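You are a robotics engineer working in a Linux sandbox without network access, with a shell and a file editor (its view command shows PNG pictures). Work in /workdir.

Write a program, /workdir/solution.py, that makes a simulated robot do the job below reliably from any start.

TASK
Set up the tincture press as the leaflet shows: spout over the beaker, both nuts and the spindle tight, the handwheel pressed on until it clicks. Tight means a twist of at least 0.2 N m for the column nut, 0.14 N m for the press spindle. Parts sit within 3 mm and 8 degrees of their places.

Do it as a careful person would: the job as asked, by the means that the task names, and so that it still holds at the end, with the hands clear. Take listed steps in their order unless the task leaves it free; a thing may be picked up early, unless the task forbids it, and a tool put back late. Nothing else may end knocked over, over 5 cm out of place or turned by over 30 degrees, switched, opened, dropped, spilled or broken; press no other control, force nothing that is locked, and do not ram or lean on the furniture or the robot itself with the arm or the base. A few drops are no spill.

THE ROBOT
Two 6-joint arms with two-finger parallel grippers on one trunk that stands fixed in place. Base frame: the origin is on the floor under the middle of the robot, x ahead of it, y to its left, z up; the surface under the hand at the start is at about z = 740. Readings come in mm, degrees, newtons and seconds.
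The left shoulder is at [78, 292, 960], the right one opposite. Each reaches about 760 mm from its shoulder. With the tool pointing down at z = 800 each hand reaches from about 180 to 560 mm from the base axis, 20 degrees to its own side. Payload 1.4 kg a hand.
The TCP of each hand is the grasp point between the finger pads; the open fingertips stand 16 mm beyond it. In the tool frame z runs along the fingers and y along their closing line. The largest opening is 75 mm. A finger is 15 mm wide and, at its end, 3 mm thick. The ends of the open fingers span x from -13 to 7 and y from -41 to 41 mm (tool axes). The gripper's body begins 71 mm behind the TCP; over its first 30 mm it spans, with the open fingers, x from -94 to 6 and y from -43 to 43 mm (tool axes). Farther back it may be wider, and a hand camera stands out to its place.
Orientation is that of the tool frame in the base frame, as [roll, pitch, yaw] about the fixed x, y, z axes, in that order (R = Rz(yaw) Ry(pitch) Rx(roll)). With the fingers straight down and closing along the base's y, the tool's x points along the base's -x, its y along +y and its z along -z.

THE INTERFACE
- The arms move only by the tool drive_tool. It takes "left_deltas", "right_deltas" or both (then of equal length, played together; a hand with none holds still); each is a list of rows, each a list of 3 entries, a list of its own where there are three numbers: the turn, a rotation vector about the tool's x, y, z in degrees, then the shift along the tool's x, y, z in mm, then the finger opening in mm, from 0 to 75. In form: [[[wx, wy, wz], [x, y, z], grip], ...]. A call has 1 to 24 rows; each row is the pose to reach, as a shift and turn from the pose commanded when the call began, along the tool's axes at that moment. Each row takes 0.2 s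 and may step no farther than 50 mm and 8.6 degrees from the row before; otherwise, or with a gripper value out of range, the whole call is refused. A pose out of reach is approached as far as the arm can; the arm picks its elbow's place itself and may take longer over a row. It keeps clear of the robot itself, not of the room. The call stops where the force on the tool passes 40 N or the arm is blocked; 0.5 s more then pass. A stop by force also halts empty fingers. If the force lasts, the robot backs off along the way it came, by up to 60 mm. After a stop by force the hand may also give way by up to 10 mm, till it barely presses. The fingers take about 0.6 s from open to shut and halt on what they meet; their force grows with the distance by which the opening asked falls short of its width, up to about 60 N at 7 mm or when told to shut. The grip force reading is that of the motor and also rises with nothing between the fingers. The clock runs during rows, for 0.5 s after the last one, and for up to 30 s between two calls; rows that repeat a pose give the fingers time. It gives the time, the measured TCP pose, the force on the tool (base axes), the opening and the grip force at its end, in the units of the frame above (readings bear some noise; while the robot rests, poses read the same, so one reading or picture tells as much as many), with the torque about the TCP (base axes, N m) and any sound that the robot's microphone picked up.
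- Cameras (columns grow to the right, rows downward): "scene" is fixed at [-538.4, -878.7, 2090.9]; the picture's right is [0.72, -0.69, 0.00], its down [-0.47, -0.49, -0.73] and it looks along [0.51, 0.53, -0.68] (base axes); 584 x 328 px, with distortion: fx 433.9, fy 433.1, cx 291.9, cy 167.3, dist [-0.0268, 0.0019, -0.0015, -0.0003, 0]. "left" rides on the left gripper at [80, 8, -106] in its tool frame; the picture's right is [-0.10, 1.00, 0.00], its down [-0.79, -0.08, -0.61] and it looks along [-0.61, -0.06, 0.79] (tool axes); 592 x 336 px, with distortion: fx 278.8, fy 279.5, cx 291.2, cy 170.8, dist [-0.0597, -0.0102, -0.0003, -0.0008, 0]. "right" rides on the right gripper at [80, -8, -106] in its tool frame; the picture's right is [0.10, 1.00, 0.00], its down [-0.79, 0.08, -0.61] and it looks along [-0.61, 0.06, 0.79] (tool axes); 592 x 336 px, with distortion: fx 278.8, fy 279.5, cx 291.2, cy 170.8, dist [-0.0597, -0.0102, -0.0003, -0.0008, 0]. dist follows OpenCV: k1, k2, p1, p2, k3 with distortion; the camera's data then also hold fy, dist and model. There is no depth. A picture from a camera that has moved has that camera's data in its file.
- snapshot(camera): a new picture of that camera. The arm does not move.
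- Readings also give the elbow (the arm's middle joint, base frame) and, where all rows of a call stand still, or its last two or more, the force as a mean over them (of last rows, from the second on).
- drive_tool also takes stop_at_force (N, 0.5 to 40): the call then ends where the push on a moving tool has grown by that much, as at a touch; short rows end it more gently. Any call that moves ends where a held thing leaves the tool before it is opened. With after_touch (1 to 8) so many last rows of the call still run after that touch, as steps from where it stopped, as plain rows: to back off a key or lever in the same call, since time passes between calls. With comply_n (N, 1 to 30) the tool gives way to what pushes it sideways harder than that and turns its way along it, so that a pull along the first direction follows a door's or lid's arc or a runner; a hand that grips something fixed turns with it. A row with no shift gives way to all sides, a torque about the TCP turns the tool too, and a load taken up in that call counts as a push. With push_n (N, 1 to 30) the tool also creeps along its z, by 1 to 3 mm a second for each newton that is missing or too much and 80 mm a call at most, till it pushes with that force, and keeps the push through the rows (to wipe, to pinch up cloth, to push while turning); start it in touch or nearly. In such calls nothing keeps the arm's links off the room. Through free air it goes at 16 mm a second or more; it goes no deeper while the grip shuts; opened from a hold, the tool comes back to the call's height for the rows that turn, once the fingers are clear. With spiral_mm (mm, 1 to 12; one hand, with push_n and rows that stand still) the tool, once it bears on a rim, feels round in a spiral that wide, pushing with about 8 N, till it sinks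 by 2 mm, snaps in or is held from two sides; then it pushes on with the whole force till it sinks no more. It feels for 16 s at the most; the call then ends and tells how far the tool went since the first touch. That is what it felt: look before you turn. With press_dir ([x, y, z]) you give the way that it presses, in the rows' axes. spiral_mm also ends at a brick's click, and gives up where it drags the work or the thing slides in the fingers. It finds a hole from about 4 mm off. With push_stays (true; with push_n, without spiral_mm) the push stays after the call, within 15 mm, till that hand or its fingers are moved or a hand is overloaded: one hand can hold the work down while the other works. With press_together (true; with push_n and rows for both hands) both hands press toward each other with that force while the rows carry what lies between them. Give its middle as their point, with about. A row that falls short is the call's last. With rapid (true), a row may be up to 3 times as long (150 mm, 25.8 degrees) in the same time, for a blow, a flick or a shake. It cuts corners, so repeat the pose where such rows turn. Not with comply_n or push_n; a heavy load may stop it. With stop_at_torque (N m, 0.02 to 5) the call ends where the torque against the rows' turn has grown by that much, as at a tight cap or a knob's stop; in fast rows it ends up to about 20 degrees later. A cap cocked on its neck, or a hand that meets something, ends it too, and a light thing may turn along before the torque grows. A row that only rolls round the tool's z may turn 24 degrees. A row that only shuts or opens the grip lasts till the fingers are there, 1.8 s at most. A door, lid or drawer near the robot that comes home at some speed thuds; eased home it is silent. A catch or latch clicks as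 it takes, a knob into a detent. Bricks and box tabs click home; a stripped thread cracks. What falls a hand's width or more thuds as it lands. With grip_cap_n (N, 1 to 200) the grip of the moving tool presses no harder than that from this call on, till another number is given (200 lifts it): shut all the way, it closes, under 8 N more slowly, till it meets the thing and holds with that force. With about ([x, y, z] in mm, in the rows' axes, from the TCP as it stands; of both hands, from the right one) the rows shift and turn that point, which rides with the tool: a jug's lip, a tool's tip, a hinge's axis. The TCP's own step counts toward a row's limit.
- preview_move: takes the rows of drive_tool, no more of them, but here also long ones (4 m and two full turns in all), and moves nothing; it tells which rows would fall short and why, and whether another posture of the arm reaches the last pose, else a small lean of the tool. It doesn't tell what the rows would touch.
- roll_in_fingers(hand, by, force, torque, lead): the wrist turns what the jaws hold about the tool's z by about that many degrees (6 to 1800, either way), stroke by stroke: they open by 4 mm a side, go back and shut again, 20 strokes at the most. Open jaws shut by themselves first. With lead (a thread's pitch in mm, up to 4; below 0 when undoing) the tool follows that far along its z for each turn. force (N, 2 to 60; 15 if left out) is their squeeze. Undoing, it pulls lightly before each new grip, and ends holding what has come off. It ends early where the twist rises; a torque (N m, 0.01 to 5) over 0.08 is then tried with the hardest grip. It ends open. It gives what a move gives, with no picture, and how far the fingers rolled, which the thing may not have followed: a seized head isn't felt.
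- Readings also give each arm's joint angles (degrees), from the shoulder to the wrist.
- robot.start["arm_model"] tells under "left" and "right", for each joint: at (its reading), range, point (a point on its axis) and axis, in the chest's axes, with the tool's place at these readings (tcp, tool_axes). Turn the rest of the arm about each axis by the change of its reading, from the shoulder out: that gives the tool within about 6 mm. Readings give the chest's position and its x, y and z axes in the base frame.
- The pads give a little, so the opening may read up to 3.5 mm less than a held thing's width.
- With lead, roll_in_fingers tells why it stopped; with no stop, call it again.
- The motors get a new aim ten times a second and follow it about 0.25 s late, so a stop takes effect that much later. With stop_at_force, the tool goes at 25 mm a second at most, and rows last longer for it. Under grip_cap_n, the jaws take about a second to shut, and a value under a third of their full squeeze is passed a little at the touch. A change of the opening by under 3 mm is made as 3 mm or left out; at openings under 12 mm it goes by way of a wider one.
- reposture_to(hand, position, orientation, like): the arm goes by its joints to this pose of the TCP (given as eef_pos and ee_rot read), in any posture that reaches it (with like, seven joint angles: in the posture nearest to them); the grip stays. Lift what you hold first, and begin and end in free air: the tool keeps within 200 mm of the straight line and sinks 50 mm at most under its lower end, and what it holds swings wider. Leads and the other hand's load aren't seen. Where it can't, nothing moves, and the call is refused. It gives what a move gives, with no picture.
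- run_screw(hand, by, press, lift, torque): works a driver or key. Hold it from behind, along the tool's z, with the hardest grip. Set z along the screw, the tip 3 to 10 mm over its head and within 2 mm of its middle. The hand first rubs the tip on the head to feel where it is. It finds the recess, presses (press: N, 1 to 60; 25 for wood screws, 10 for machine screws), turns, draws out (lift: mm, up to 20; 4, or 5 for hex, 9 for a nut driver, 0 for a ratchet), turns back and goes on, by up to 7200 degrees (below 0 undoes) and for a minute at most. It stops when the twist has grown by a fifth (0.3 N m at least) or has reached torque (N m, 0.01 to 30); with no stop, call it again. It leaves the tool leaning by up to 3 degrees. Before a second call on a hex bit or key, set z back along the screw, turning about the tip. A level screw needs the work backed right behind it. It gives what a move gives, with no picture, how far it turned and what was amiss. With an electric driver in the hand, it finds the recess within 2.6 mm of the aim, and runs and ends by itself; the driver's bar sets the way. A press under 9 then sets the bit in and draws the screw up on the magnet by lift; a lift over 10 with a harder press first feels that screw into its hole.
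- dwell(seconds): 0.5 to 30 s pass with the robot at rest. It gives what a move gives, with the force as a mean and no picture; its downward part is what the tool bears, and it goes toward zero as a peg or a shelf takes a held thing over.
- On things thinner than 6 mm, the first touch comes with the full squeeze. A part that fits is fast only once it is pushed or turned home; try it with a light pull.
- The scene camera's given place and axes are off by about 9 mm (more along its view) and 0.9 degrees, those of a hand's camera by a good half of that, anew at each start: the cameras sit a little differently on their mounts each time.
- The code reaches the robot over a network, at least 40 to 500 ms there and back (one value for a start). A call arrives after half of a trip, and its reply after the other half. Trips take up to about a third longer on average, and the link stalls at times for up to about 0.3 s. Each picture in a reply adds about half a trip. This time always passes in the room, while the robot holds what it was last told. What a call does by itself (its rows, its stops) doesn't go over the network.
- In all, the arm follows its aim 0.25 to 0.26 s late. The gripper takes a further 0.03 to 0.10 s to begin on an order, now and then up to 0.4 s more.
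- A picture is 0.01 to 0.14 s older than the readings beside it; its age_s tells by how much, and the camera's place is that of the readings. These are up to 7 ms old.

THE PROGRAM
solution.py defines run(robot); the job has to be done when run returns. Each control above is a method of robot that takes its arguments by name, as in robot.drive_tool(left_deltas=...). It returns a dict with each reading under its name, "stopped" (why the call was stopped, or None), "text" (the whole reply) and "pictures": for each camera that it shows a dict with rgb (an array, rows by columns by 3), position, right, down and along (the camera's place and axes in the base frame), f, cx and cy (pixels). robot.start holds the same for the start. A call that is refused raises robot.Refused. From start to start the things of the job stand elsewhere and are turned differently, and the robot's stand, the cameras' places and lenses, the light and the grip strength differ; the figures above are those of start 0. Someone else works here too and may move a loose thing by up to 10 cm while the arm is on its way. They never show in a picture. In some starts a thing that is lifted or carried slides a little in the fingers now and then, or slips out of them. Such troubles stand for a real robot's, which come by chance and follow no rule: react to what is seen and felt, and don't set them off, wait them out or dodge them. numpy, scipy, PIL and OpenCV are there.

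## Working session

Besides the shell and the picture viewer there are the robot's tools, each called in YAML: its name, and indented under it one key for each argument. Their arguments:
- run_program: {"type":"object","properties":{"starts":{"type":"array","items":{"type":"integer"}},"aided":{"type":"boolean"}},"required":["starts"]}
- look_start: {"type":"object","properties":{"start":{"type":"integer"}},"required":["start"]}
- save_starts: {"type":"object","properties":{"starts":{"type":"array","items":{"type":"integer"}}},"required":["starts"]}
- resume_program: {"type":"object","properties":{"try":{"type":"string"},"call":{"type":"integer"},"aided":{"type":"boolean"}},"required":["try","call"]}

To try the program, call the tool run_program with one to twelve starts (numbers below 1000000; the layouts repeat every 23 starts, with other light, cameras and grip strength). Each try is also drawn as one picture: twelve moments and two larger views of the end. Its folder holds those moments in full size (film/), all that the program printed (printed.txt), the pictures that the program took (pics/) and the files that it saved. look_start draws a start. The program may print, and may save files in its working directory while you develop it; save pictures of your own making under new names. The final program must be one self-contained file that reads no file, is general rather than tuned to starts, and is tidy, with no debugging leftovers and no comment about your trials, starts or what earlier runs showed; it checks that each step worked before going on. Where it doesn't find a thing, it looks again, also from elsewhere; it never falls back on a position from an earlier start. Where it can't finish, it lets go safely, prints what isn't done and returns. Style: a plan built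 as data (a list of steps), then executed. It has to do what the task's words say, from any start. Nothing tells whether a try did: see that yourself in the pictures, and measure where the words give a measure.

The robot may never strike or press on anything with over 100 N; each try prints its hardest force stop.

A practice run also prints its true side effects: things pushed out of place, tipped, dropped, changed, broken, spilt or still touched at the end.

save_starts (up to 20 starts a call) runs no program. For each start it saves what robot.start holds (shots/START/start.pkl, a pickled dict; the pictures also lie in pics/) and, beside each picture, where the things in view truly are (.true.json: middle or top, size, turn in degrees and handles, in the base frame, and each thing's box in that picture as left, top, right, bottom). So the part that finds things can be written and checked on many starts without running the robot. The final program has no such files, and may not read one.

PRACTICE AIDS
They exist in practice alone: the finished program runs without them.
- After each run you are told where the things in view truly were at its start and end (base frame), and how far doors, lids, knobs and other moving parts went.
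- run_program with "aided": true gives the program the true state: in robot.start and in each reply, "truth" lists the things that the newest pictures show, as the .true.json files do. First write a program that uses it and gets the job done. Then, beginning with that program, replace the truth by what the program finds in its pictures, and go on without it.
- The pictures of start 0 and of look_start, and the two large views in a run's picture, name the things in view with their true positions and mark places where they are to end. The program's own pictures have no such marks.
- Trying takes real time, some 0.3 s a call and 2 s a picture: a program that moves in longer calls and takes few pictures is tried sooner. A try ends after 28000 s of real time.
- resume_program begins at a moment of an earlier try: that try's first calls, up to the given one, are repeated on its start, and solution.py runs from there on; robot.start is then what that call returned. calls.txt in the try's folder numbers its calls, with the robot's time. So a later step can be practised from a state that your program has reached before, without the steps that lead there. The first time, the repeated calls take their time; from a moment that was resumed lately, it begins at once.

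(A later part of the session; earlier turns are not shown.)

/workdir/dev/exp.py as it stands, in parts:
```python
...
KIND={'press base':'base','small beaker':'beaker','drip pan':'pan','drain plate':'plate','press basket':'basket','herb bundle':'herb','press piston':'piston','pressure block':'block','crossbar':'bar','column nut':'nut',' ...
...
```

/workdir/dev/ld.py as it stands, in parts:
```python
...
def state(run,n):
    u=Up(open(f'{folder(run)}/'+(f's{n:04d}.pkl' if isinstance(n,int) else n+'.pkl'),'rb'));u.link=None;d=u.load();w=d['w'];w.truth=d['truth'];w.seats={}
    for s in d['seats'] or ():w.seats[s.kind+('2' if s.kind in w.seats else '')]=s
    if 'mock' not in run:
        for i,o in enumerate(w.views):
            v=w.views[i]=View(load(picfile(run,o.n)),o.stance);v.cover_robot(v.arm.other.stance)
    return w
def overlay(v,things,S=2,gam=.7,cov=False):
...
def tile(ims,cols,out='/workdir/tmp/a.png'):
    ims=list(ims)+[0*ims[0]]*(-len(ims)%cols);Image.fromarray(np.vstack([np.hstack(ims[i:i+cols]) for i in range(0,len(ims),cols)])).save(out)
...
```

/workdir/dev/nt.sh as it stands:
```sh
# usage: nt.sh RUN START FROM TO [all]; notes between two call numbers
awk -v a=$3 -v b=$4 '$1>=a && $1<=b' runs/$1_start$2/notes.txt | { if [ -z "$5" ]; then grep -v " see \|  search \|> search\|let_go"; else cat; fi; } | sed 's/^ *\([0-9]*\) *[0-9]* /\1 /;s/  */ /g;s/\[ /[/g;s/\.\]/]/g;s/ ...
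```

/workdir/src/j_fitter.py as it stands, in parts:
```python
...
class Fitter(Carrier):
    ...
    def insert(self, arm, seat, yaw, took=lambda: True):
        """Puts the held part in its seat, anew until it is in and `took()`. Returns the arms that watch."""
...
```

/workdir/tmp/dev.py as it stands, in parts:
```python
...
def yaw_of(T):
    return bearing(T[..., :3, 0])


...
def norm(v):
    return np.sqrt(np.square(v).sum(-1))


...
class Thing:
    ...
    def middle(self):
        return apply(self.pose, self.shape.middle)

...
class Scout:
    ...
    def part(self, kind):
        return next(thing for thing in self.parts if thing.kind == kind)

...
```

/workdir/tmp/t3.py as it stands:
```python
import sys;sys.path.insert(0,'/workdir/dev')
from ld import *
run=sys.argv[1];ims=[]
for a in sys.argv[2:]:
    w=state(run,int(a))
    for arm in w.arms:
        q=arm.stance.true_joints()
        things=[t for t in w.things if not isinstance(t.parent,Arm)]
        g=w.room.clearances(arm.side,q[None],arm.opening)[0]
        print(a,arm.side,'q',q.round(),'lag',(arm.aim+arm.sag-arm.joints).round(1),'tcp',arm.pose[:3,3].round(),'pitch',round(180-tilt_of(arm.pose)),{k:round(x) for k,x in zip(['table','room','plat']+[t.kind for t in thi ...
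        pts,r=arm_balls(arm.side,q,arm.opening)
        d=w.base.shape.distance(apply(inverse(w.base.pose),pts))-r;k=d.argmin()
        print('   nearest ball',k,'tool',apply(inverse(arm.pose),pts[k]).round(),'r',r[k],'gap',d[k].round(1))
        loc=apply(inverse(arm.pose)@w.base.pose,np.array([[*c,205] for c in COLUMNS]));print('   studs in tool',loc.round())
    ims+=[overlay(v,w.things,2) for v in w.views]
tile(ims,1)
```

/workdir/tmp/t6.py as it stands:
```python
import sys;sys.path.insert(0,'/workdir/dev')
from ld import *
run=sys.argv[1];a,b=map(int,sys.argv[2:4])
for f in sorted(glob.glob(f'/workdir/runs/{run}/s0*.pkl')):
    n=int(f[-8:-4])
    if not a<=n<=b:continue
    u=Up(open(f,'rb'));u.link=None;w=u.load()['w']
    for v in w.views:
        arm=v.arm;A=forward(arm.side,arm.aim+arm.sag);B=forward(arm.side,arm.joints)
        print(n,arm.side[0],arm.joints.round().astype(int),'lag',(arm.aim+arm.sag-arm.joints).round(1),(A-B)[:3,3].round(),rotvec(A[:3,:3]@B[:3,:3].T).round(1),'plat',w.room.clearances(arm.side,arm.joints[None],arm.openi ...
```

View /workdir/tmp/a.png

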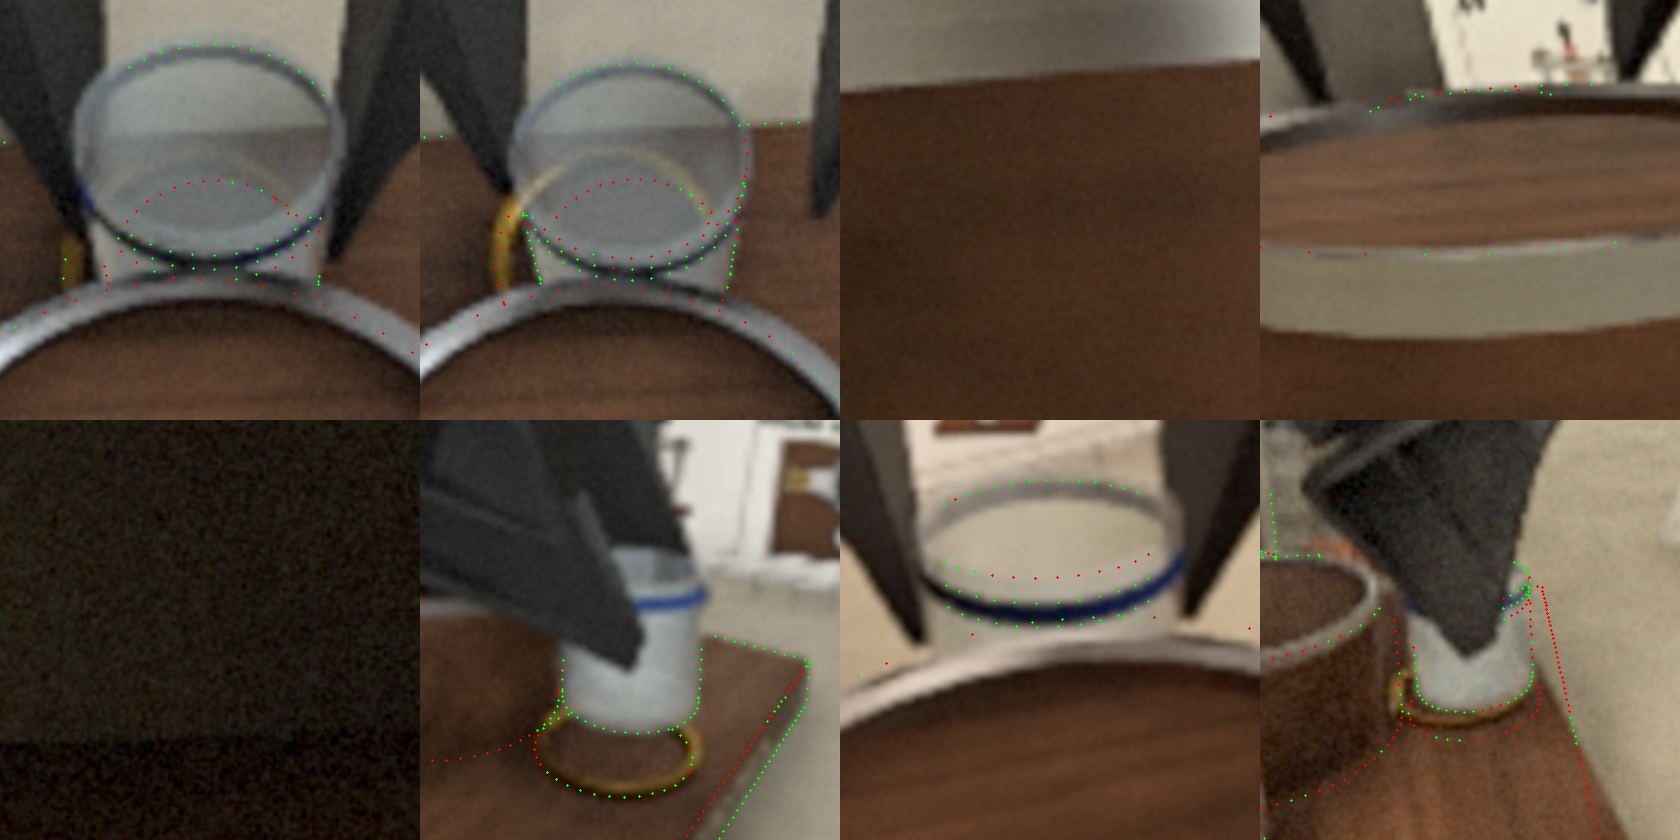

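```bash
cd /workdir; for s in 2 5; do echo "== $s"; C=150 sh dev/nt.sh 018 $s 17 100 | grep -v "confirm\|take\|grasp\|touch_down\|ease_down" | head -24; done; for n in 24 27 44 46 48; do [ -f runs/018_start2/s00$n.pkl ] && python tmp/t3.py 018_start2 $n | grep -v "^   "; done;  python tmp/t3.py 018_start2 133 | head -3
```

```text
== 2
17 > survey [([-0.2, 1.6, -2.3, 3.2, 0.3, -1.8]), ([0.3, -0.7, 0.9, -0.8, 2.1, 2.8])] block s0.87 e[-3 0 0] z12 t0/0; plate s0.93 e[-1 3 0] z5 t0/0; h
17 DONE 0 g
17 STEP 1 draw the base near
17 > plan_haul haul c2.8 R pt[-72 22 110] pitch60 to[448 135] way[]
20 drag R base [-72 22 110] [454 143 829]p60 [391.8 185 849.9]
30 > drag base s0.79 e[-2 -2 1] z102 t0/0 at[471 141 843] yaw-11
30 > plan_haul -
30 DONE 1 place_base
30 STEP 2 stand the beaker in the brass ring
41 insert L beaker 330.0
46 # drive_tool the left forearm leant on something, up to 8 N
== 5
17 > survey [([-0.1, 0.2, -2.3, 2.3, -0.2, -1.8]), ([-0.7, 5.3, -6.8, 8.1, -0.4, 3.5])] block s0.85 e[3 -1 0] z12 t0/0; plate s0.88 e[3 1 0] z5 t0/0; 
17 DONE 0 g
17 STEP 1 draw the base near
17 > plan_haul haul c4.7 R pt[-72 22 110] pitch60 to[479 191] way['block']
17 put_aside block .
28 set_down L  .
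35 > plan_haul haul c3.2 R pt[-72 22 110] pitch60 to[479 190] way[]
38 drag R base [-72 22 110] [558 107 829]p60 [429.9 133.8 850.2]
43 # drive_tool stopped in row 9 (right hand): the held thing left the tool; the commanded pose is now the measured one
43 SETBACK stopped in row 9 (right hand): the held thing left the tool; the commanded pose is now the measured one ['place_base', 'haul', 'drag', 'bea
43 recover
45 > plan_haul haul c3.0 R pt[-72 22 110] pitch60 to[477 209] way[]
47 drag R base [-72 22 110] [528 116 829]p60 [420.6 159 850.1]
57 > drag base s0.78 e[5 25 1] z102 t0/0 at[492 182 843] yaw46
57 > plan_haul -
57 DONE 1 place_base
57 STEP 2 stand the beaker in the brass ring
68 insert L beaker 307.5
69 # drive_tool stopped in row 6 (left hand): the held thing left the tool; the commanded pose is now the measured one
69 SETBACK stopped in row 6 (left hand): the held thing left the tool; the commanded pose is now the measured one ['stack', 'insert', 'travel', 'run',
69 recover
71 examine [392.8 183.5 759.8] 271.4
73 examine [304.8 199.1 759.8] 271.4
75 examine [509 383 759.8] 271.4
24 left q [-20. -14. 104.  80.  91.   1.] lag [-0.6 -0.5  0.9 -0.9 -0.8 -0.9] tcp [ 247.  368. 1031.] pitch 10 {}
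 [ -93. -269.  102.]]
24 right q [ 48.  46.  97. -22.  81.  -5.] lag [ 3.9 -0.8  1.1  0.7 -6.1  0.3] tcp [440. 149. 827.] pitch 60 {'block': 29, 'base': 0}
 [-106.    1.  -53.]]
133 left q [   7.   60.   74.   65.   17. -107.] lag [-0.2  0.8 -0.4  0.7  0.7 -0.6] tcp [462.  99. 806.] pitch 74 {'table': -15, 'room': 8, 'plate': 4, 'base': -21}
   nearest ball 313 tool [  84.    8. -117.] r 32.0 gap -21.2
   studs in tool [[-118.   62. -107.]
```

```bash
cd /workdir; C=150 sh dev/nt.sh 018 5 57 90 all | head -30;  python tmp/t6.py 018_start5 38 68 | cut -c1-120; C=150 sh dev/nt.sh 018 2 30 50 all; python tmp/t3.py 018_start2 43 | head -3; ls runs/018_start2/s004*
```

```text
57 see r base s0.78 e[5 25 1] z102 t0/0
57 > drag base s0.78 e[5 25 1] z102 t0/0 at[492 182 843] yaw46
57 > plan_haul -
57 DONE 1 place_base
57 STEP 2 stand the beaker in the brass ring
57 take beaker .
60 see l
60 search beaker (.) .
60 > search True beaker s0.72 e[3 -1 0] z20 t0/0
60 > confirm True beaker s0.72 e[3 -1 0] z20 t0/0
60 grasp L beaker [-4 3 35]p20
62 see l beaker s0.79 e[3 -1 0] z20 t0/0
65 see l beaker s0.85 e[3 -1 0] z20 t0/0
68 see l beaker s0.82 e[2 0 1] z65 t1/0
68 > grasp local[9 0.4 30.8] open39.4 pitch20 beaker s0.82 e[2 0 1] z65 t1/0
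68 insert L beaker 307.5
69 # drive_tool stopped in row 6 (left hand): the held thing left the tool; the commanded pose is now the measured one
69 SETBACK stopped in row 6 (left hand): the held thing left the tool; the commanded pose is now the measured one ['stack', 'insert', 'travel', 'run',
69 recover
71 search beaker () .
71 examine [392.8 183.5 759.8] 271.4
73 see l
73 examine [304.8 199.1 759.8] 271.4
75 see l
75 examine [509 383 759.8] 271.4
77 see l
77 examine [470 200 750] 271.4
79 see l
79 examine [470 0 750] 271.4
81 see l
38 r [ 42  39  95 -20  98   0] lag [-0.1  1.2 -0.6 -1.5  0.4  0.3] [ 5.  2. -3.] [ 0.6 -0.6 -0.6] plat 40.0
42 r [ 46  46  94 -26 101   3] lag [ 2.6 -1.   1.4  2.6 -3.8  0.4] [-35.  20.  -9.] [-0.8  3.5  5.9] plat 131.0
47 r [ 44  36 101 -23  95  -1] lag [-0.2  1.7 -0.6  0.4 -0.5 -0.6] [  1.  -1. -14.] [-1.3  0.9  0.5] plat 150.0
51 r [ 49  42 100 -31 101   1] lag [ 3.7  0.6  1.1  3.9 -6.1  1.7] [-52.  27. -29.] [-1.7  6.5  8.6] plat 117.0
53 r [ 56  38 105 -32 108   5] lag [ 3.5  1.   1.6  3.2 -6.6  1.8] [-53.  19. -34.] [-2.2  6.6  8.8] plat 81.0
57 r [ 57  29 113 -30 110   5] lag [ 0.4 -1.1  1.   0.5  0.4  0.5] [-5. -3.  2.] [-0.   0.3 -0.2] plat 90.0
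60 l [ 17   3 136  21  83 -16] lag [ 0.7  0.   0.5  0.4 -0.3 -1. ] [-6. -2. -2.] [ 0.3  0.7 -1.7] plat 38.0
62 l [ 19  14 138   9  83 -15] lag [ 0.4  0.2  0.6  0.2 -0.2 -0.3] [-6. -1. -3.] [ 0.2  1.  -0.8] plat 45.0
65 l [ 19  19 138   4  83 -15] lag [ 0.  -0.7  0.2  0.7  0.3 -0.6] [-2.  2.  2.] [ 0.5 -0.  -0.4] plat 48.0
68 l [ 19  10 135  15  83 -15] lag [-0.1 -1.7 -0.6  1.6 -0.1 -0.6] [1. 0. 9.] [-0.1 -0.6 -0.5] plat 45.0
30 see r base s0.79 e[-2 -2 1] z102 t0/0
30 > drag base s0.79 e[-2 -2 1] z102 t0/0 at[471 141 843] yaw-11
30 > plan_haul -
30 DONE 1 place_base
30 STEP 2 stand the beaker in the brass ring
30 take beaker .
33 see l
33 search beaker (.) .
33 > search True beaker s0.59 e[-1 -7 0] z20 t0/0
33 > confirm True beaker s0.59 e[-1 -7 0] z20 t0/0
33 grasp L beaker [-2 4 35]p20
35 see l beaker s0.55 e[-2 -6 0] z20 t0/0
38 see l beaker s0.62 e[-2 -6 0] z20 t0/0
41 see l beaker s0.62 e[-1 -5 -2] z57 t4/1
41 > grasp local[9.5 -0.1 35.3] open39.1 pitch18 beaker s0.62 e[-1 -5 -2] z57 t4/1
41 insert L beaker 330.0
43 see l base s0.80 e[-2 0 1] z102 t0/0 beaker s0.34 e[-5 -7 -7] z83 t1/13
45 see l base s0.69 e[-2 0 1] z102 t0/0 beaker s0.53 e[-4 -11 -7] z63 t2/31
46 # drive_tool the left forearm leant on something, up to 8 N
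47 see l base s0.62 e[-2 0 1] z102 t0/0 beaker s0.00 e[-5 -7 -2] z56 t1/4
49 see l base s0.45 e[-2 0 1] z102 t0/0 beaker s0.00 e[-4 -6 -1] z56 t1/4
43 left q [ 24.  41.  81.  52.  69. -76.] lag [ 0.2  0.6  1.6 -3.8  0.  -1.2] tcp [459. 103. 833.] pitch 22 {'base': 23}
   nearest ball 304 tool [ -4. -32. -80.] r 21.0 gap 23.0
   studs in tool [[  15.   77. -128.]
runs/018_start2/s0041.pkl
runs/018_start2/s0043.pkl
runs/018_start2/s0045.pkl
runs/018_start2/s0047.pkl
runs/018_start2/s0049.pkl
```

```bash
cd /workdir; python tmp/t6.py 018_start2 33 52 | cut -c1-120; python tmp/t3.py 018_start2 43 45 47 | grep -A3 "^4. left" | grep -v "^--" ; python - <<'E'
import sys;sys.path.insert(0,'/workdir/dev')
from ld import *
tile([overlay(state('018_start2',n).views[0],state('018_start2',n).things,1) for n in (41,43,45,47)],2)
for n in (35,38,42,47,51,53,57,60,68,73,77):
    try:w=state('018_start5',n)
    except Exception as e:continue
    print(n,w.views[0].arm.side[0],w.arms[1].offset.round(1),[(t.kind,*(t.middle-min([x for x in w.truth if KIND[x['name']]==t.kind],key=lambda x:norm(x['centre']-t.middle))['centre'])[:2].round().astype(int).tolist(),round(t.support,1)) for t in w.things if t.support>.4 and t.kind!='pan' and any(KIND[x['name']]==t.kind for x in w.truth)].__repr__().replace("'",'').replace('np.float64',''))
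E
```

```text
33 l [62 50 63 45 90  4] lag [-0.1  0.8 -0.2 -1.4  0.5 -0.4] [ 5. -3. -5.] [-0.4 -0.9  0. ] plat 50.0
35 l [63 58 59 41 90  3] lag [-0.   1.   0.5 -1.7  0.5 -0.4] [  3.  -1. -10.] [ 0.1 -0.6 -0.2] plat 53.0
38 l [63 61 58 38 90  4] lag [-0.  -0.3  0.9 -0.5  0.  -0. ] [-1.  2. -1.] [ 0.1 -0.   0. ] plat 54.0
41 l [63 57 57 44 90  4] lag [ 0.1 -2.2  1.   0.3  0.   0.1] [-1.  1. 14.] [-0.8 -0.4  0. ] plat 51.0
43 l [ 24  40  83  49  68 -74] lag [ 0.2  0.6  1.6 -3.8  0.  -1.2] [  5.  -4. -10.] [-0.6 -1.9 -1.3] plat 202.0
45 l [ 18  43  87  42  50 -81] lag [-0.6  0.3  0.7  0.2  1.1 -0.5] [-2.  8. -6.] [1.3 0.5 0.4] plat 196.0
47 l [  9  52  84  48  22 -96] lag [-0.3  0.3 -0.1  0.4  0.5 -0.6] [-0.  3. -3.] [ 0.4 -0.  -0. ] plat 184.0
49 l [  8  52  85  48  21 -97] lag [-0.2  0.4 -0.1  0.4  0.5 -0.6] [-1.  3. -3.] [ 0.5  0.1 -0. ] plat 185.0
51 l [  8  52  85  48  21 -97] lag [-0.2  0.3 -0.   0.3  0.7 -0.6] [-0.  3. -4.] [ 0.7 -0.  -0. ] plat 184.0
43 left q [ 24.  41.  81.  52.  69. -76.] lag [ 0.2  0.6  1.6 -3.8  0.  -1.2] tcp [459. 103. 833.] pitch 22 {'base': 23}
   nearest ball 304 tool [ -4. -32. -80.] r 21.0 gap 23.0
   studs in tool [[  15.   77. -128.]
 [  18.  -67. -128.]]
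45 left q [ 18.  44.  85.  45.  50. -83.] lag [-0.6  0.3  0.7  0.2  1.1 -0.5] tcp [466.  93. 810.] pitch 40 {'base': 14}
   nearest ball 306 tool [ -4.  32. -80.] r 21.0 gap 14.4
   studs in tool [[ -31.   69. -149.]
 [ -35.  -75. -150.]]
47 left q [  9.  54.  82.  51.  23. -98.] lag [-0.3  0.3 -0.1  0.4  0.5 -0.6] tcp [466. 100. 804.] pitch 67 {'table': -1, 'room': 10, 'plate': 8, 'base': -9}
   nearest ball 313 tool [  84.    8. -117.] r 32.0 gap -8.7
   studs in tool [[-104.   69. -115.]
 [-106.  -75. -114.]]
35 l [-0.7  5.3 -6.7  8.  -0.4  3.6] [(block, 3, 4, (0.7)), (plate, 3, 1, (0.5)), (base, 4, -3, (0.9))]
38 r [-0.9  5.  -6.7  8.1 -0.3  3.8] [(base, 4, -3, (0.4))]
42 r [-1.   4.7 -6.5  8.  -0.2  3.8] [(piston, 5, -1, (0.6)), (base, 4, 13, (0.5))]
47 r [-1.1  4.7 -6.6  8.1 -0.1  3.9] [(base, 17, 21, (0.4))]
51 r [-1.1  4.7 -6.7  8.2 -0.2  3.8] [(base, 8, 26, (0.6))]
53 r [-1.1  4.8 -6.8  8.2 -0.2  3.7] [(block, 3, 3, (0.4)), (base, 5, 28, (0.6))]
57 r [-1.1  4.8 -6.9  8.3 -0.3  3.8] [(base, 5, 25, (0.8))]
60 l [-1.1  4.8 -6.8  8.3 -0.3  3.7] [(plate, 3, 0, (0.5)), (wheel, -1, 0, (0.9)), (piston, 5, -1, (0.8)), (beaker, 4, -1, (0.7))]
68 l [-1.1  4.7 -6.8  8.3 -0.3  3.7] [(plate, 2, 0, (0.7)), (wheel, -2, 0, (1.0)), (beaker, 2, 0, (0.8))]
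73 l [-1.1  4.7 -6.8  8.3 -0.3  3.7] [(plate, 2, 0, (0.6)), (piston, 4, -1, (0.9))]
77 l [-1.1  4.7 -6.8  8.3 -0.3  3.7] [(plate, 2, 0, (0.7)), (piston, 4, -1, (0.8)), (basket, 5, 0, (1.0))]
```

View /workdir/tmp/a.png

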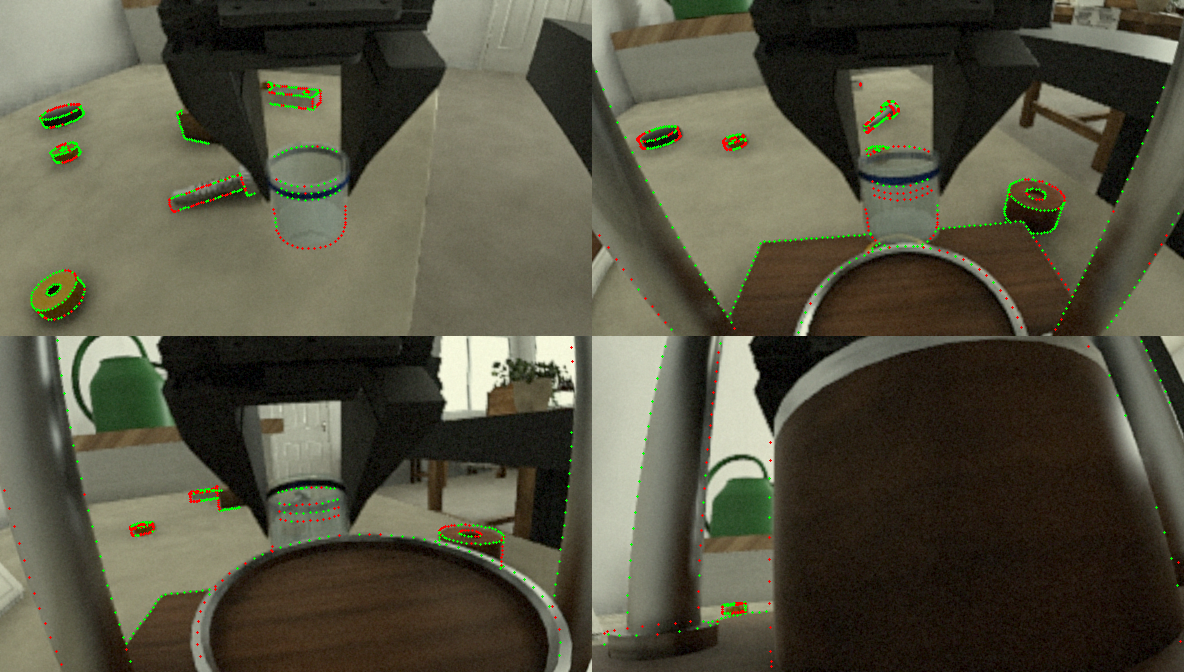

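```bash
cd /workdir; grep "stroke\|STEP 1[1-4]\|start_thread\|insert\|touch_down\|ease_down\|#" runs/018_start14/notes.txt | awk '$1>=361' | sed 's/  */ /g;s/\[ /[/g;s/> stroke//;s/tilt[0-9.]* yaw[-0-9]* //;s/ t[0-9]*\/[0-9]*//' | cut -c1-120 | awk '!/lag [0-9]/ || NR%2==0 || $5>1.5' | head -70
```

```text
 370 767 insert R bar 180
 389 802 > touch_down rel[0.9 -0.4 23.5] bar s0.76 e[-3 2 1] z212
 392 809 > ease_down True rel[-0. -0. 1.8] bar s0.88 e[-2 2 2] z190 lag[-0. 0.9 1. 0.4 0.5 -0.1]
 392 809 > insert reach433 pitch25
 397 815 STEP 11 tighten the first column nut
 397 815 start_thread nut
 407 835 insert R nut 112.5 .
 423 862 > touch_down rel[-0. -0.3 7.6] nut s0.83 e[-3 3 1] z210
 426 867 > ease_down True rel[-0.6 -0.4 7.6] nut s0.77 e[-3 4 1] z210 lag[-0.1 0.9 0.4 1.2 0.6 0.2]
 430 882 > insert reach380 pitch29
 444 924  150 lag 0.1 T[0.06, -0.08, 0.11] rel[-0.4 -0.4 6. ] nut s0.73 e[-3 4 1] z209
 456 960  150 lag 0.1 T[-0.03, 0.07, 0.09] rel[-0.7 -0.6 5.2] nut s0.86 e[-3 4 1] z208
 468 997  150 lag 0.2 T[-0.05, 0.0, 0.08] rel[-0.6 -0.4 4.5] nut s0.76 e[-3 4 1] z207
 480 1033  150 lag 0.1 T[-0.08, 0.11, 0.06] rel[-0.3 -0.3 3.8] nut s0.73 e[-3 4 2] z206
 492 1070  150 lag 0.1 T[-0.17, 0.26, 0.07] rel[-0.2 -0.6 2.4] nut s0.80 e[-3 4 1] z205
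 504 1107  150 lag 0.0 T[0.06, -0.17, 0.05] rel[-0.1 -0.1 1.2] nut s0.66 e[-2 3 1] z204
 516 1143  150 lag 2.9 T[0.06, 0.03, 0.56] rel[-0.2 -0.6 0.3] nut s0.78 e[-3 4 1] z203
 522 1162  150 lag 2.4 T[0.05, 0.0, 0.45] rel[-0.4 -0.6 -0.2] nut s0.72 e[-3 4 1] z203
 525 1169 STEP 12 tighten the second column nut
 525 1169 start_thread nut
 553 1231 insert L nut 180.0 .
 563 1250 > touch_down rel[-0.1 0.2 8.1] nut s0.93 e[-3 4 2] z210
 566 1255 > ease_down True rel[-0.1 0.3 8.1] nut s0.89 e[-3 4 2] z210 lag[0.1 0.7 0.8 0.8 -0.1 0.3]
 570 1270 > insert reach375 pitch26
 580 1298  210 lag 1.0 T[-0.23, 0.05, 0.11] rel[-0.7 0.8 5.2] nut s0.85 e[-2 4 0] z209
 596 1345  210 lag 0.6 T[0.08, 0.31, 0.05] rel[-0.7 0.6 4.4] nut s0.80 e[-2 5 0] z208
 612 1392  210 lag 0.9 T[-0.22, 0.07, 0.09] rel[-0.8 0.7 3. ] nut s0.82 e[-2 5 1] z206
 627 1435  210 lag 1.1 T[-0.38, -0.15, 0.06] rel[-1. 0.6 1. ] nut s0.78 e[-2 5 0] z205
 641 1474  210 lag 1.1 T[-0.38, -0.19, 0.09] rel[-0.9 0.5 -0.2] nut s0.73 e[-2 5 1] z203
 648 1494  210 lag 4.9 T[-0.12, 0.21, 0.77] rel[-0.6 0.5 -0.3] nut s0.78 e[-2 5 0] z203
 653 1508 # drive_tool stopped in row 16 (left hand): the held thing left the tool; the commanded pose is now the measur
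 654 1510  210 lag 96.0 T[-0.01, -0.05, -0.04] rel[-0.5 0.3 -0.7] nut s0.72 e[-1 3 0] z203
 657 1517 STEP 13 screw the spindle in tight
 657 1517 start_thread spindle
 686 1579 insert R spindle 180.0 .
 700 1605 > touch_down rel[0.3 -0.5 31.5] spindle s0.93 e[-2 3 2] z237
 703 1611 > ease_down True rel[0.2 -0.2 19.5] spindle s0.82 e[-2 3 1] z226 lag[-0.1 1. 0.8 1.9 0.8 -0.3]
 707 1624 > insert reach434 pitch59
 716 1649  120 lag 2.3 T[0.2, 0.25, 0.13] rel[-0.1 0.3 16.8] spindle s0.78 e[-3 3 2] z222
 722 1666  120 lag 2.5 T[0.23, 0.23, 0.12] rel[-0.3 0.2 15. ] spindle s0.76 e[-2 3 1] z221
 728 1683  120 lag 1.9 T[0.24, 0.11, 0.11] rel[-0.5 0.2 13.4] spindle s0.78 e[-1 3 2] z219
 734 1700  120 lag 1.9 T[0.24, 0.12, 0.1] rel[-0.1 0.4 11.7] spindle s0.72 e[-2 3 2] z217
 740 1717  120 lag 1.6 T[0.14, -0.08, 0.08] rel[-0.3 0. 10. ] spindle s0.74 e[-2 3 1] z216
 746 1734  120 lag 1.7 T[0.19, 0.01, 0.08] rel[-0.3 0.3 8.1] spindle s0.81 e[-1 3 1] z214
 752 1751  120 lag 1.5 T[0.22, 0.0, 0.09] rel[-0.5 0.3 6.5] spindle s0.77 e[-3 3 2] z212
 758 1768  120 lag 1.8 T[0.18, 0.05, 0.07] rel[-0.1 0.3 5. ] spindle s0.80 e[-1 3 1] z211
 764 1784  120 lag 2.1 T[0.21, 0.21, 0.1] rel[-0.5 -0. 3.5] spindle s0.71 e[-2 3 2] z209
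 770 1801  120 lag 2.2 T[0.24, 0.22, 0.14] rel[0.2 0.4 1.9] spindle s0.82 e[-2 3 1] z208
 773 1808 STEP 14 press the handwheel on until it clicks
 783 1827 insert L wheel 120.0
 793 1844 > touch_down rel[-0.3 0.1 9.1] wheel s0.76 e[-2 3 -1] z257
 796 1850 > ease_down True rel[-1.1 -0.6 0.8] wheel s0.79 e[-2 4 0] z248 lag[-0.3 0.3 1.4 1.5 -1.1 -1.1]
 796 1850 > insert reach417 pitch44
 810 1888 # drive_tool heard: snap
```

```bash
cd /workdir; python - <<'E'
import sys;sys.path.insert(0,'/workdir/dev')
from ld import *
for n in (57,68,73,77,81,83):
    try:w=state('018_start5',n)
    except Exception as e:continue
    print(n,[(x['name'][-6:],x['centre'],x['yaw'],x['tilt']) for x in w.truth if KIND[x['name']] in('beaker','base')],'belief',w.part('beaker').middle.round(),w.base.middle.round(),round(yaw_of(w.base.pose)))
E
sh dev/nt.sh 018 5 81 100 all | cut -c1-170 | head; grep -h "left the tool" runs/0*/notes.txt runs/0*/printed.txt | grep -v SETB | wc -l;  grep "left the tool" runs/0*/notes.txt runs/0*/printed.txt | grep -v SETB | cut -c1-100
```

```text
57 [('s base', [487.0, 157.0, 842.0], 47.0, 0), ('beaker', [339.0, 196.0, 760.0], -171.0, 0)] belief [341. 197. 760.] [492. 182. 843.] 46
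68 [('s base', [487.0, 157.0, 842.0], 47.0, 0), ('beaker', [336.0, 198.0, 805.0], -171.0, 0)] belief [338. 198. 806.] [491. 181. 843.] 46
73 [('s base', [487.0, 157.0, 842.0], 47.0, 0), ('beaker', [301.0, 189.0, 760.0], -76.0, 91)] belief [393. 183. 760.] [491. 181. 843.] 46
77 [('s base', [487.0, 157.0, 842.0], 47.0, 0), ('beaker', [301.0, 189.0, 760.0], -76.0, 91)] belief [393. 183. 760.] [491. 181. 843.] 46
81 [('s base', [487.0, 157.0, 842.0], 47.0, 0), ('beaker', [301.0, 189.0, 760.0], -76.0, 91)] belief [393. 183. 760.] [492. 182. 843.] 46
83 [('s base', [487.0, 157.0, 842.0], 47.0, 0), ('beaker', [301.0, 189.0, 760.0], -76.0, 91)] belief [393. 183. 760.] [491. 182. 843.] 46
81 see l
81 examine [290 0 750] 271.4
83 see l
83 examine [290 400 750] 271.4
84 # drive_tool stops so far: 1, the hardest at 40 N | stopped in row 4 (left hand): the force on the tool passed its limit at 40 N (the readings are from after the stop)
84 SETBACK stopped in row 4 (left hand): the force on the tool passed its limit at 40 N (the readings are from after the stop); the commanded pose is now the measured one
84 recover
85 # drive_tool stops so far: 1, the hardest at 40 N
86 # drive_tool stops so far: 1, the hardest at 40 N
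86 take beaker .
19
runs/014_start12/notes.txt:  # 26 drive_tool heard: thud | stopped in row 12 (right hand): the held 
runs/014_start12/notes.txt:<run_path>.Setback: stopped in row 12 (right hand): the held thing left t
runs/014_start13/notes.txt:  # 139 drive_tool stopped in row 12 (right hand): the held thing left th
runs/014_start13/notes.txt:<run_path>.Setback: stopped in row 12 (right hand): the held thing left t
runs/014_start6/notes.txt:  # 26 drive_tool heard: thud | stopped in row 18 (right hand): the held t
runs/014_start6/notes.txt:<run_path>.Setback: stopped in row 18 (right hand): the held thing left th
runs/017_start23/notes.txt:  # 215 drive_tool stopped in row 19 (left hand): the held thing left the
runs/017_start23/notes.txt:FAILED nut stopped in row 19 (left hand): the held thing left the tool; t
runs/017_start23/notes.txt:  # 361 drive_tool stopped in row 12 (left hand): the held thing left the
runs/017_start23/notes.txt:FAILED nut stopped in row 12 (left hand): the held thing left the tool; t
runs/017_start7/notes.txt:  # 229 drive_tool stopped in row 22 (right hand): the held thing left the
runs/017_start7/notes.txt:FAILED nut stopped in row 22 (right hand): the held thing left the tool; t
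runs/018_start11/notes.txt:  45   99  # drive_tool stopped in row 6 (left hand): the held thing left
runs/018_start14/notes.txt:  63  139  # drive_tool stopped in row 4 (left hand): the held thing left
runs/018_start14/notes.txt: 653 1508  # drive_tool stopped in row 16 (left hand): the held thing lef
runs/018_start3/notes.txt:  64  116  # drive_tool stopped in row 8 (left hand): the held thing left 
runs/018_start3/notes.txt:  85  156  # drive_tool stopped in row 7 (left hand): the held thing left 
runs/018_start5/notes.txt:  43   86  # drive_tool stopped in row 9 (right hand): the held thing left
runs/018_start5/notes.txt:  69  136   # drive_tool stopped in row 6 (left hand): the held thing left
```

View /workdir/runs/018_start5/film.png

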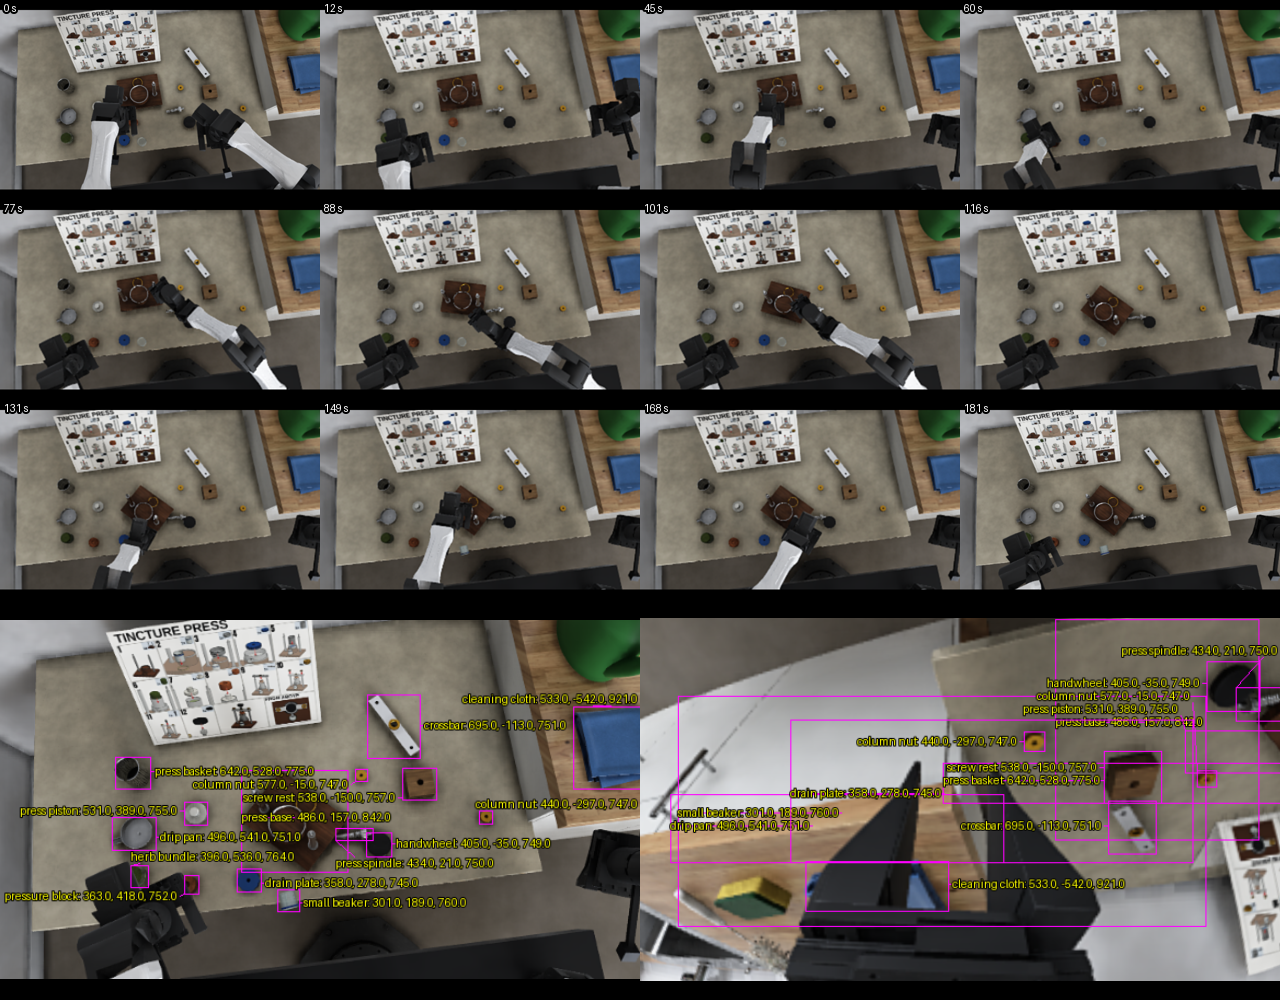

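```bash
cd /workdir; for r in 014_start12 014_start6 014_start13; do echo == $r; grep -B7 -m1 "left the tool" runs/$r/notes.txt | cut -c1-170; done; ls runs | sed 's/_.*//' | uniq -c | tr '\n' ' '; grep -c "grasp" runs/01[4-8]*/notes.txt | awk -F: '{s+=$2}END{print s/2}'
```

```text
== 014_start12
offsets [-0.4 -0.  -0.2  0.3 -0.3 -1.9] [ 0.1 -1.9  1.8 -2.4  1.1  0.7] base s0.65 err[-0.  -0.7  0.6] t0.0/0 beaker s0.61 err[-0.2 -1.1 -0. ] t0.0/0 pan s0.66 err[ 0.1 -
bush True
see # 17 bar r bar s0.76 err[-2.2 -3.7 -0. ] t0.1/0
see # 19 bar r bar s0.63 err[-2.2 -4.3 -0. ] t0.2/0
see # 22 bar r bar s0.60 err[-1.3 -3.9 -0. ] t0.2/0
see # 25 bar r bar s0.67 err[-0.4 -5.3  0.4] t1.7/2
  in hand [20.2 -0.6 27.4] open 27.1 (782.0, -89.0, 2)
  # 26 drive_tool heard: thud | stopped in row 12 (right hand): the held thing left the tool; the commanded pose is now the measured one
== 014_start6
offsets [-0.5 -0.9  1.3 -1.3  0.  -3. ] [ 2.3  4.7 -5.6  5.4  3.7  0.8] base s0.63 err[0.2 3.1 0.6] t0.2/0 beaker s0.39 err[0. 0. 0.] t0.0/0 pan s0.66 err[0.7 1.9 0.1] t0
bush True
see # 17 bar r bar s0.71 err[ 3.1 -1.7 -0. ] t0.1/0
see # 19 bar r bar s0.87 err[ 2.4 -2.7 -0. ] t0.1/0
see # 22 bar r bar s0.79 err[ 1.5 -2.4 -0. ] t0.1/0
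see # 25 bar r bar s0.68 err[ 4.1 -0.4  2.5] t1.2/2
  in hand [20.6 -1.1 27.9] open 27.0 (774.0, 158.0, 2)
  # 26 drive_tool heard: thud | stopped in row 18 (right hand): the held thing left the tool; the commanded pose is now the measured one
== 014_start13
 #107 stroke 2 total 263 lag 0.2 Tz -1.44 0.04 F [ 4.3  7.1 -1.1] zh -2.3 rel [ 0.  -0.  -3.8] [ 0. -0.] s0.21 (747.0, -150.0, 0)
 #112 stroke 3 total 330 lag -0.0 Tz -1.15 0.04 F [2.8 6.3 0.3] zh -1.9 rel [ 0.   0.  -3.8] [-0.  0.] s0.23 (747.0, -150.0, 0)
 #117 stroke 4 total 398 lag 0.0 Tz -1.66 0.03 F [5.1 8.7 2. ] zh -1.8 rel [ 0.  -0.  -3.8] [0. 0.] s0.22 (747.0, -150.0, 0)
 #122 stroke 5 total 465 lag 0.2 Tz -1.81 0.04 F [5.5 9.5 2.4] zh -2.2 rel [ 0.   0.  -3.8] [-0. -0.] s0.18 (747.0, -150.0, 0)
 #127 stroke 6 total 533 lag 0.3 Tz -2.13 0.04 F [ 6.1 11.3  2.8] zh -1.7 rel [-0.   0.  -3.8] [ 0. -0.] s0.24 (747.0, -150.0, 0)
 #132 stroke 7 total 600 lag 0.2 Tz -1.42 0.03 F [3.  8.3 0.5] zh -1.4 rel [ 0.   0.  -3.8] [-0. -0.] s0.21 (747.0, -150.0, 0)
 #137 stroke 8 total 668 lag 0.3 Tz -1.60 0.03 F [4.3 8.5 1.2] zh -1.3 rel [ 0.   0.  -3.8] [-0.  0.] s0.25 (747.0, -150.0, 0)
  # 139 drive_tool stopped in row 12 (right hand): the held thing left the tool; the commanded pose is now the measured one
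      1 003       1 004       1 005       1 006       1 007       1 008       2 009      12 010       2 011       4 012       4 013       6 014       1 015      10 016       7 017      10 018       2 019 72
```

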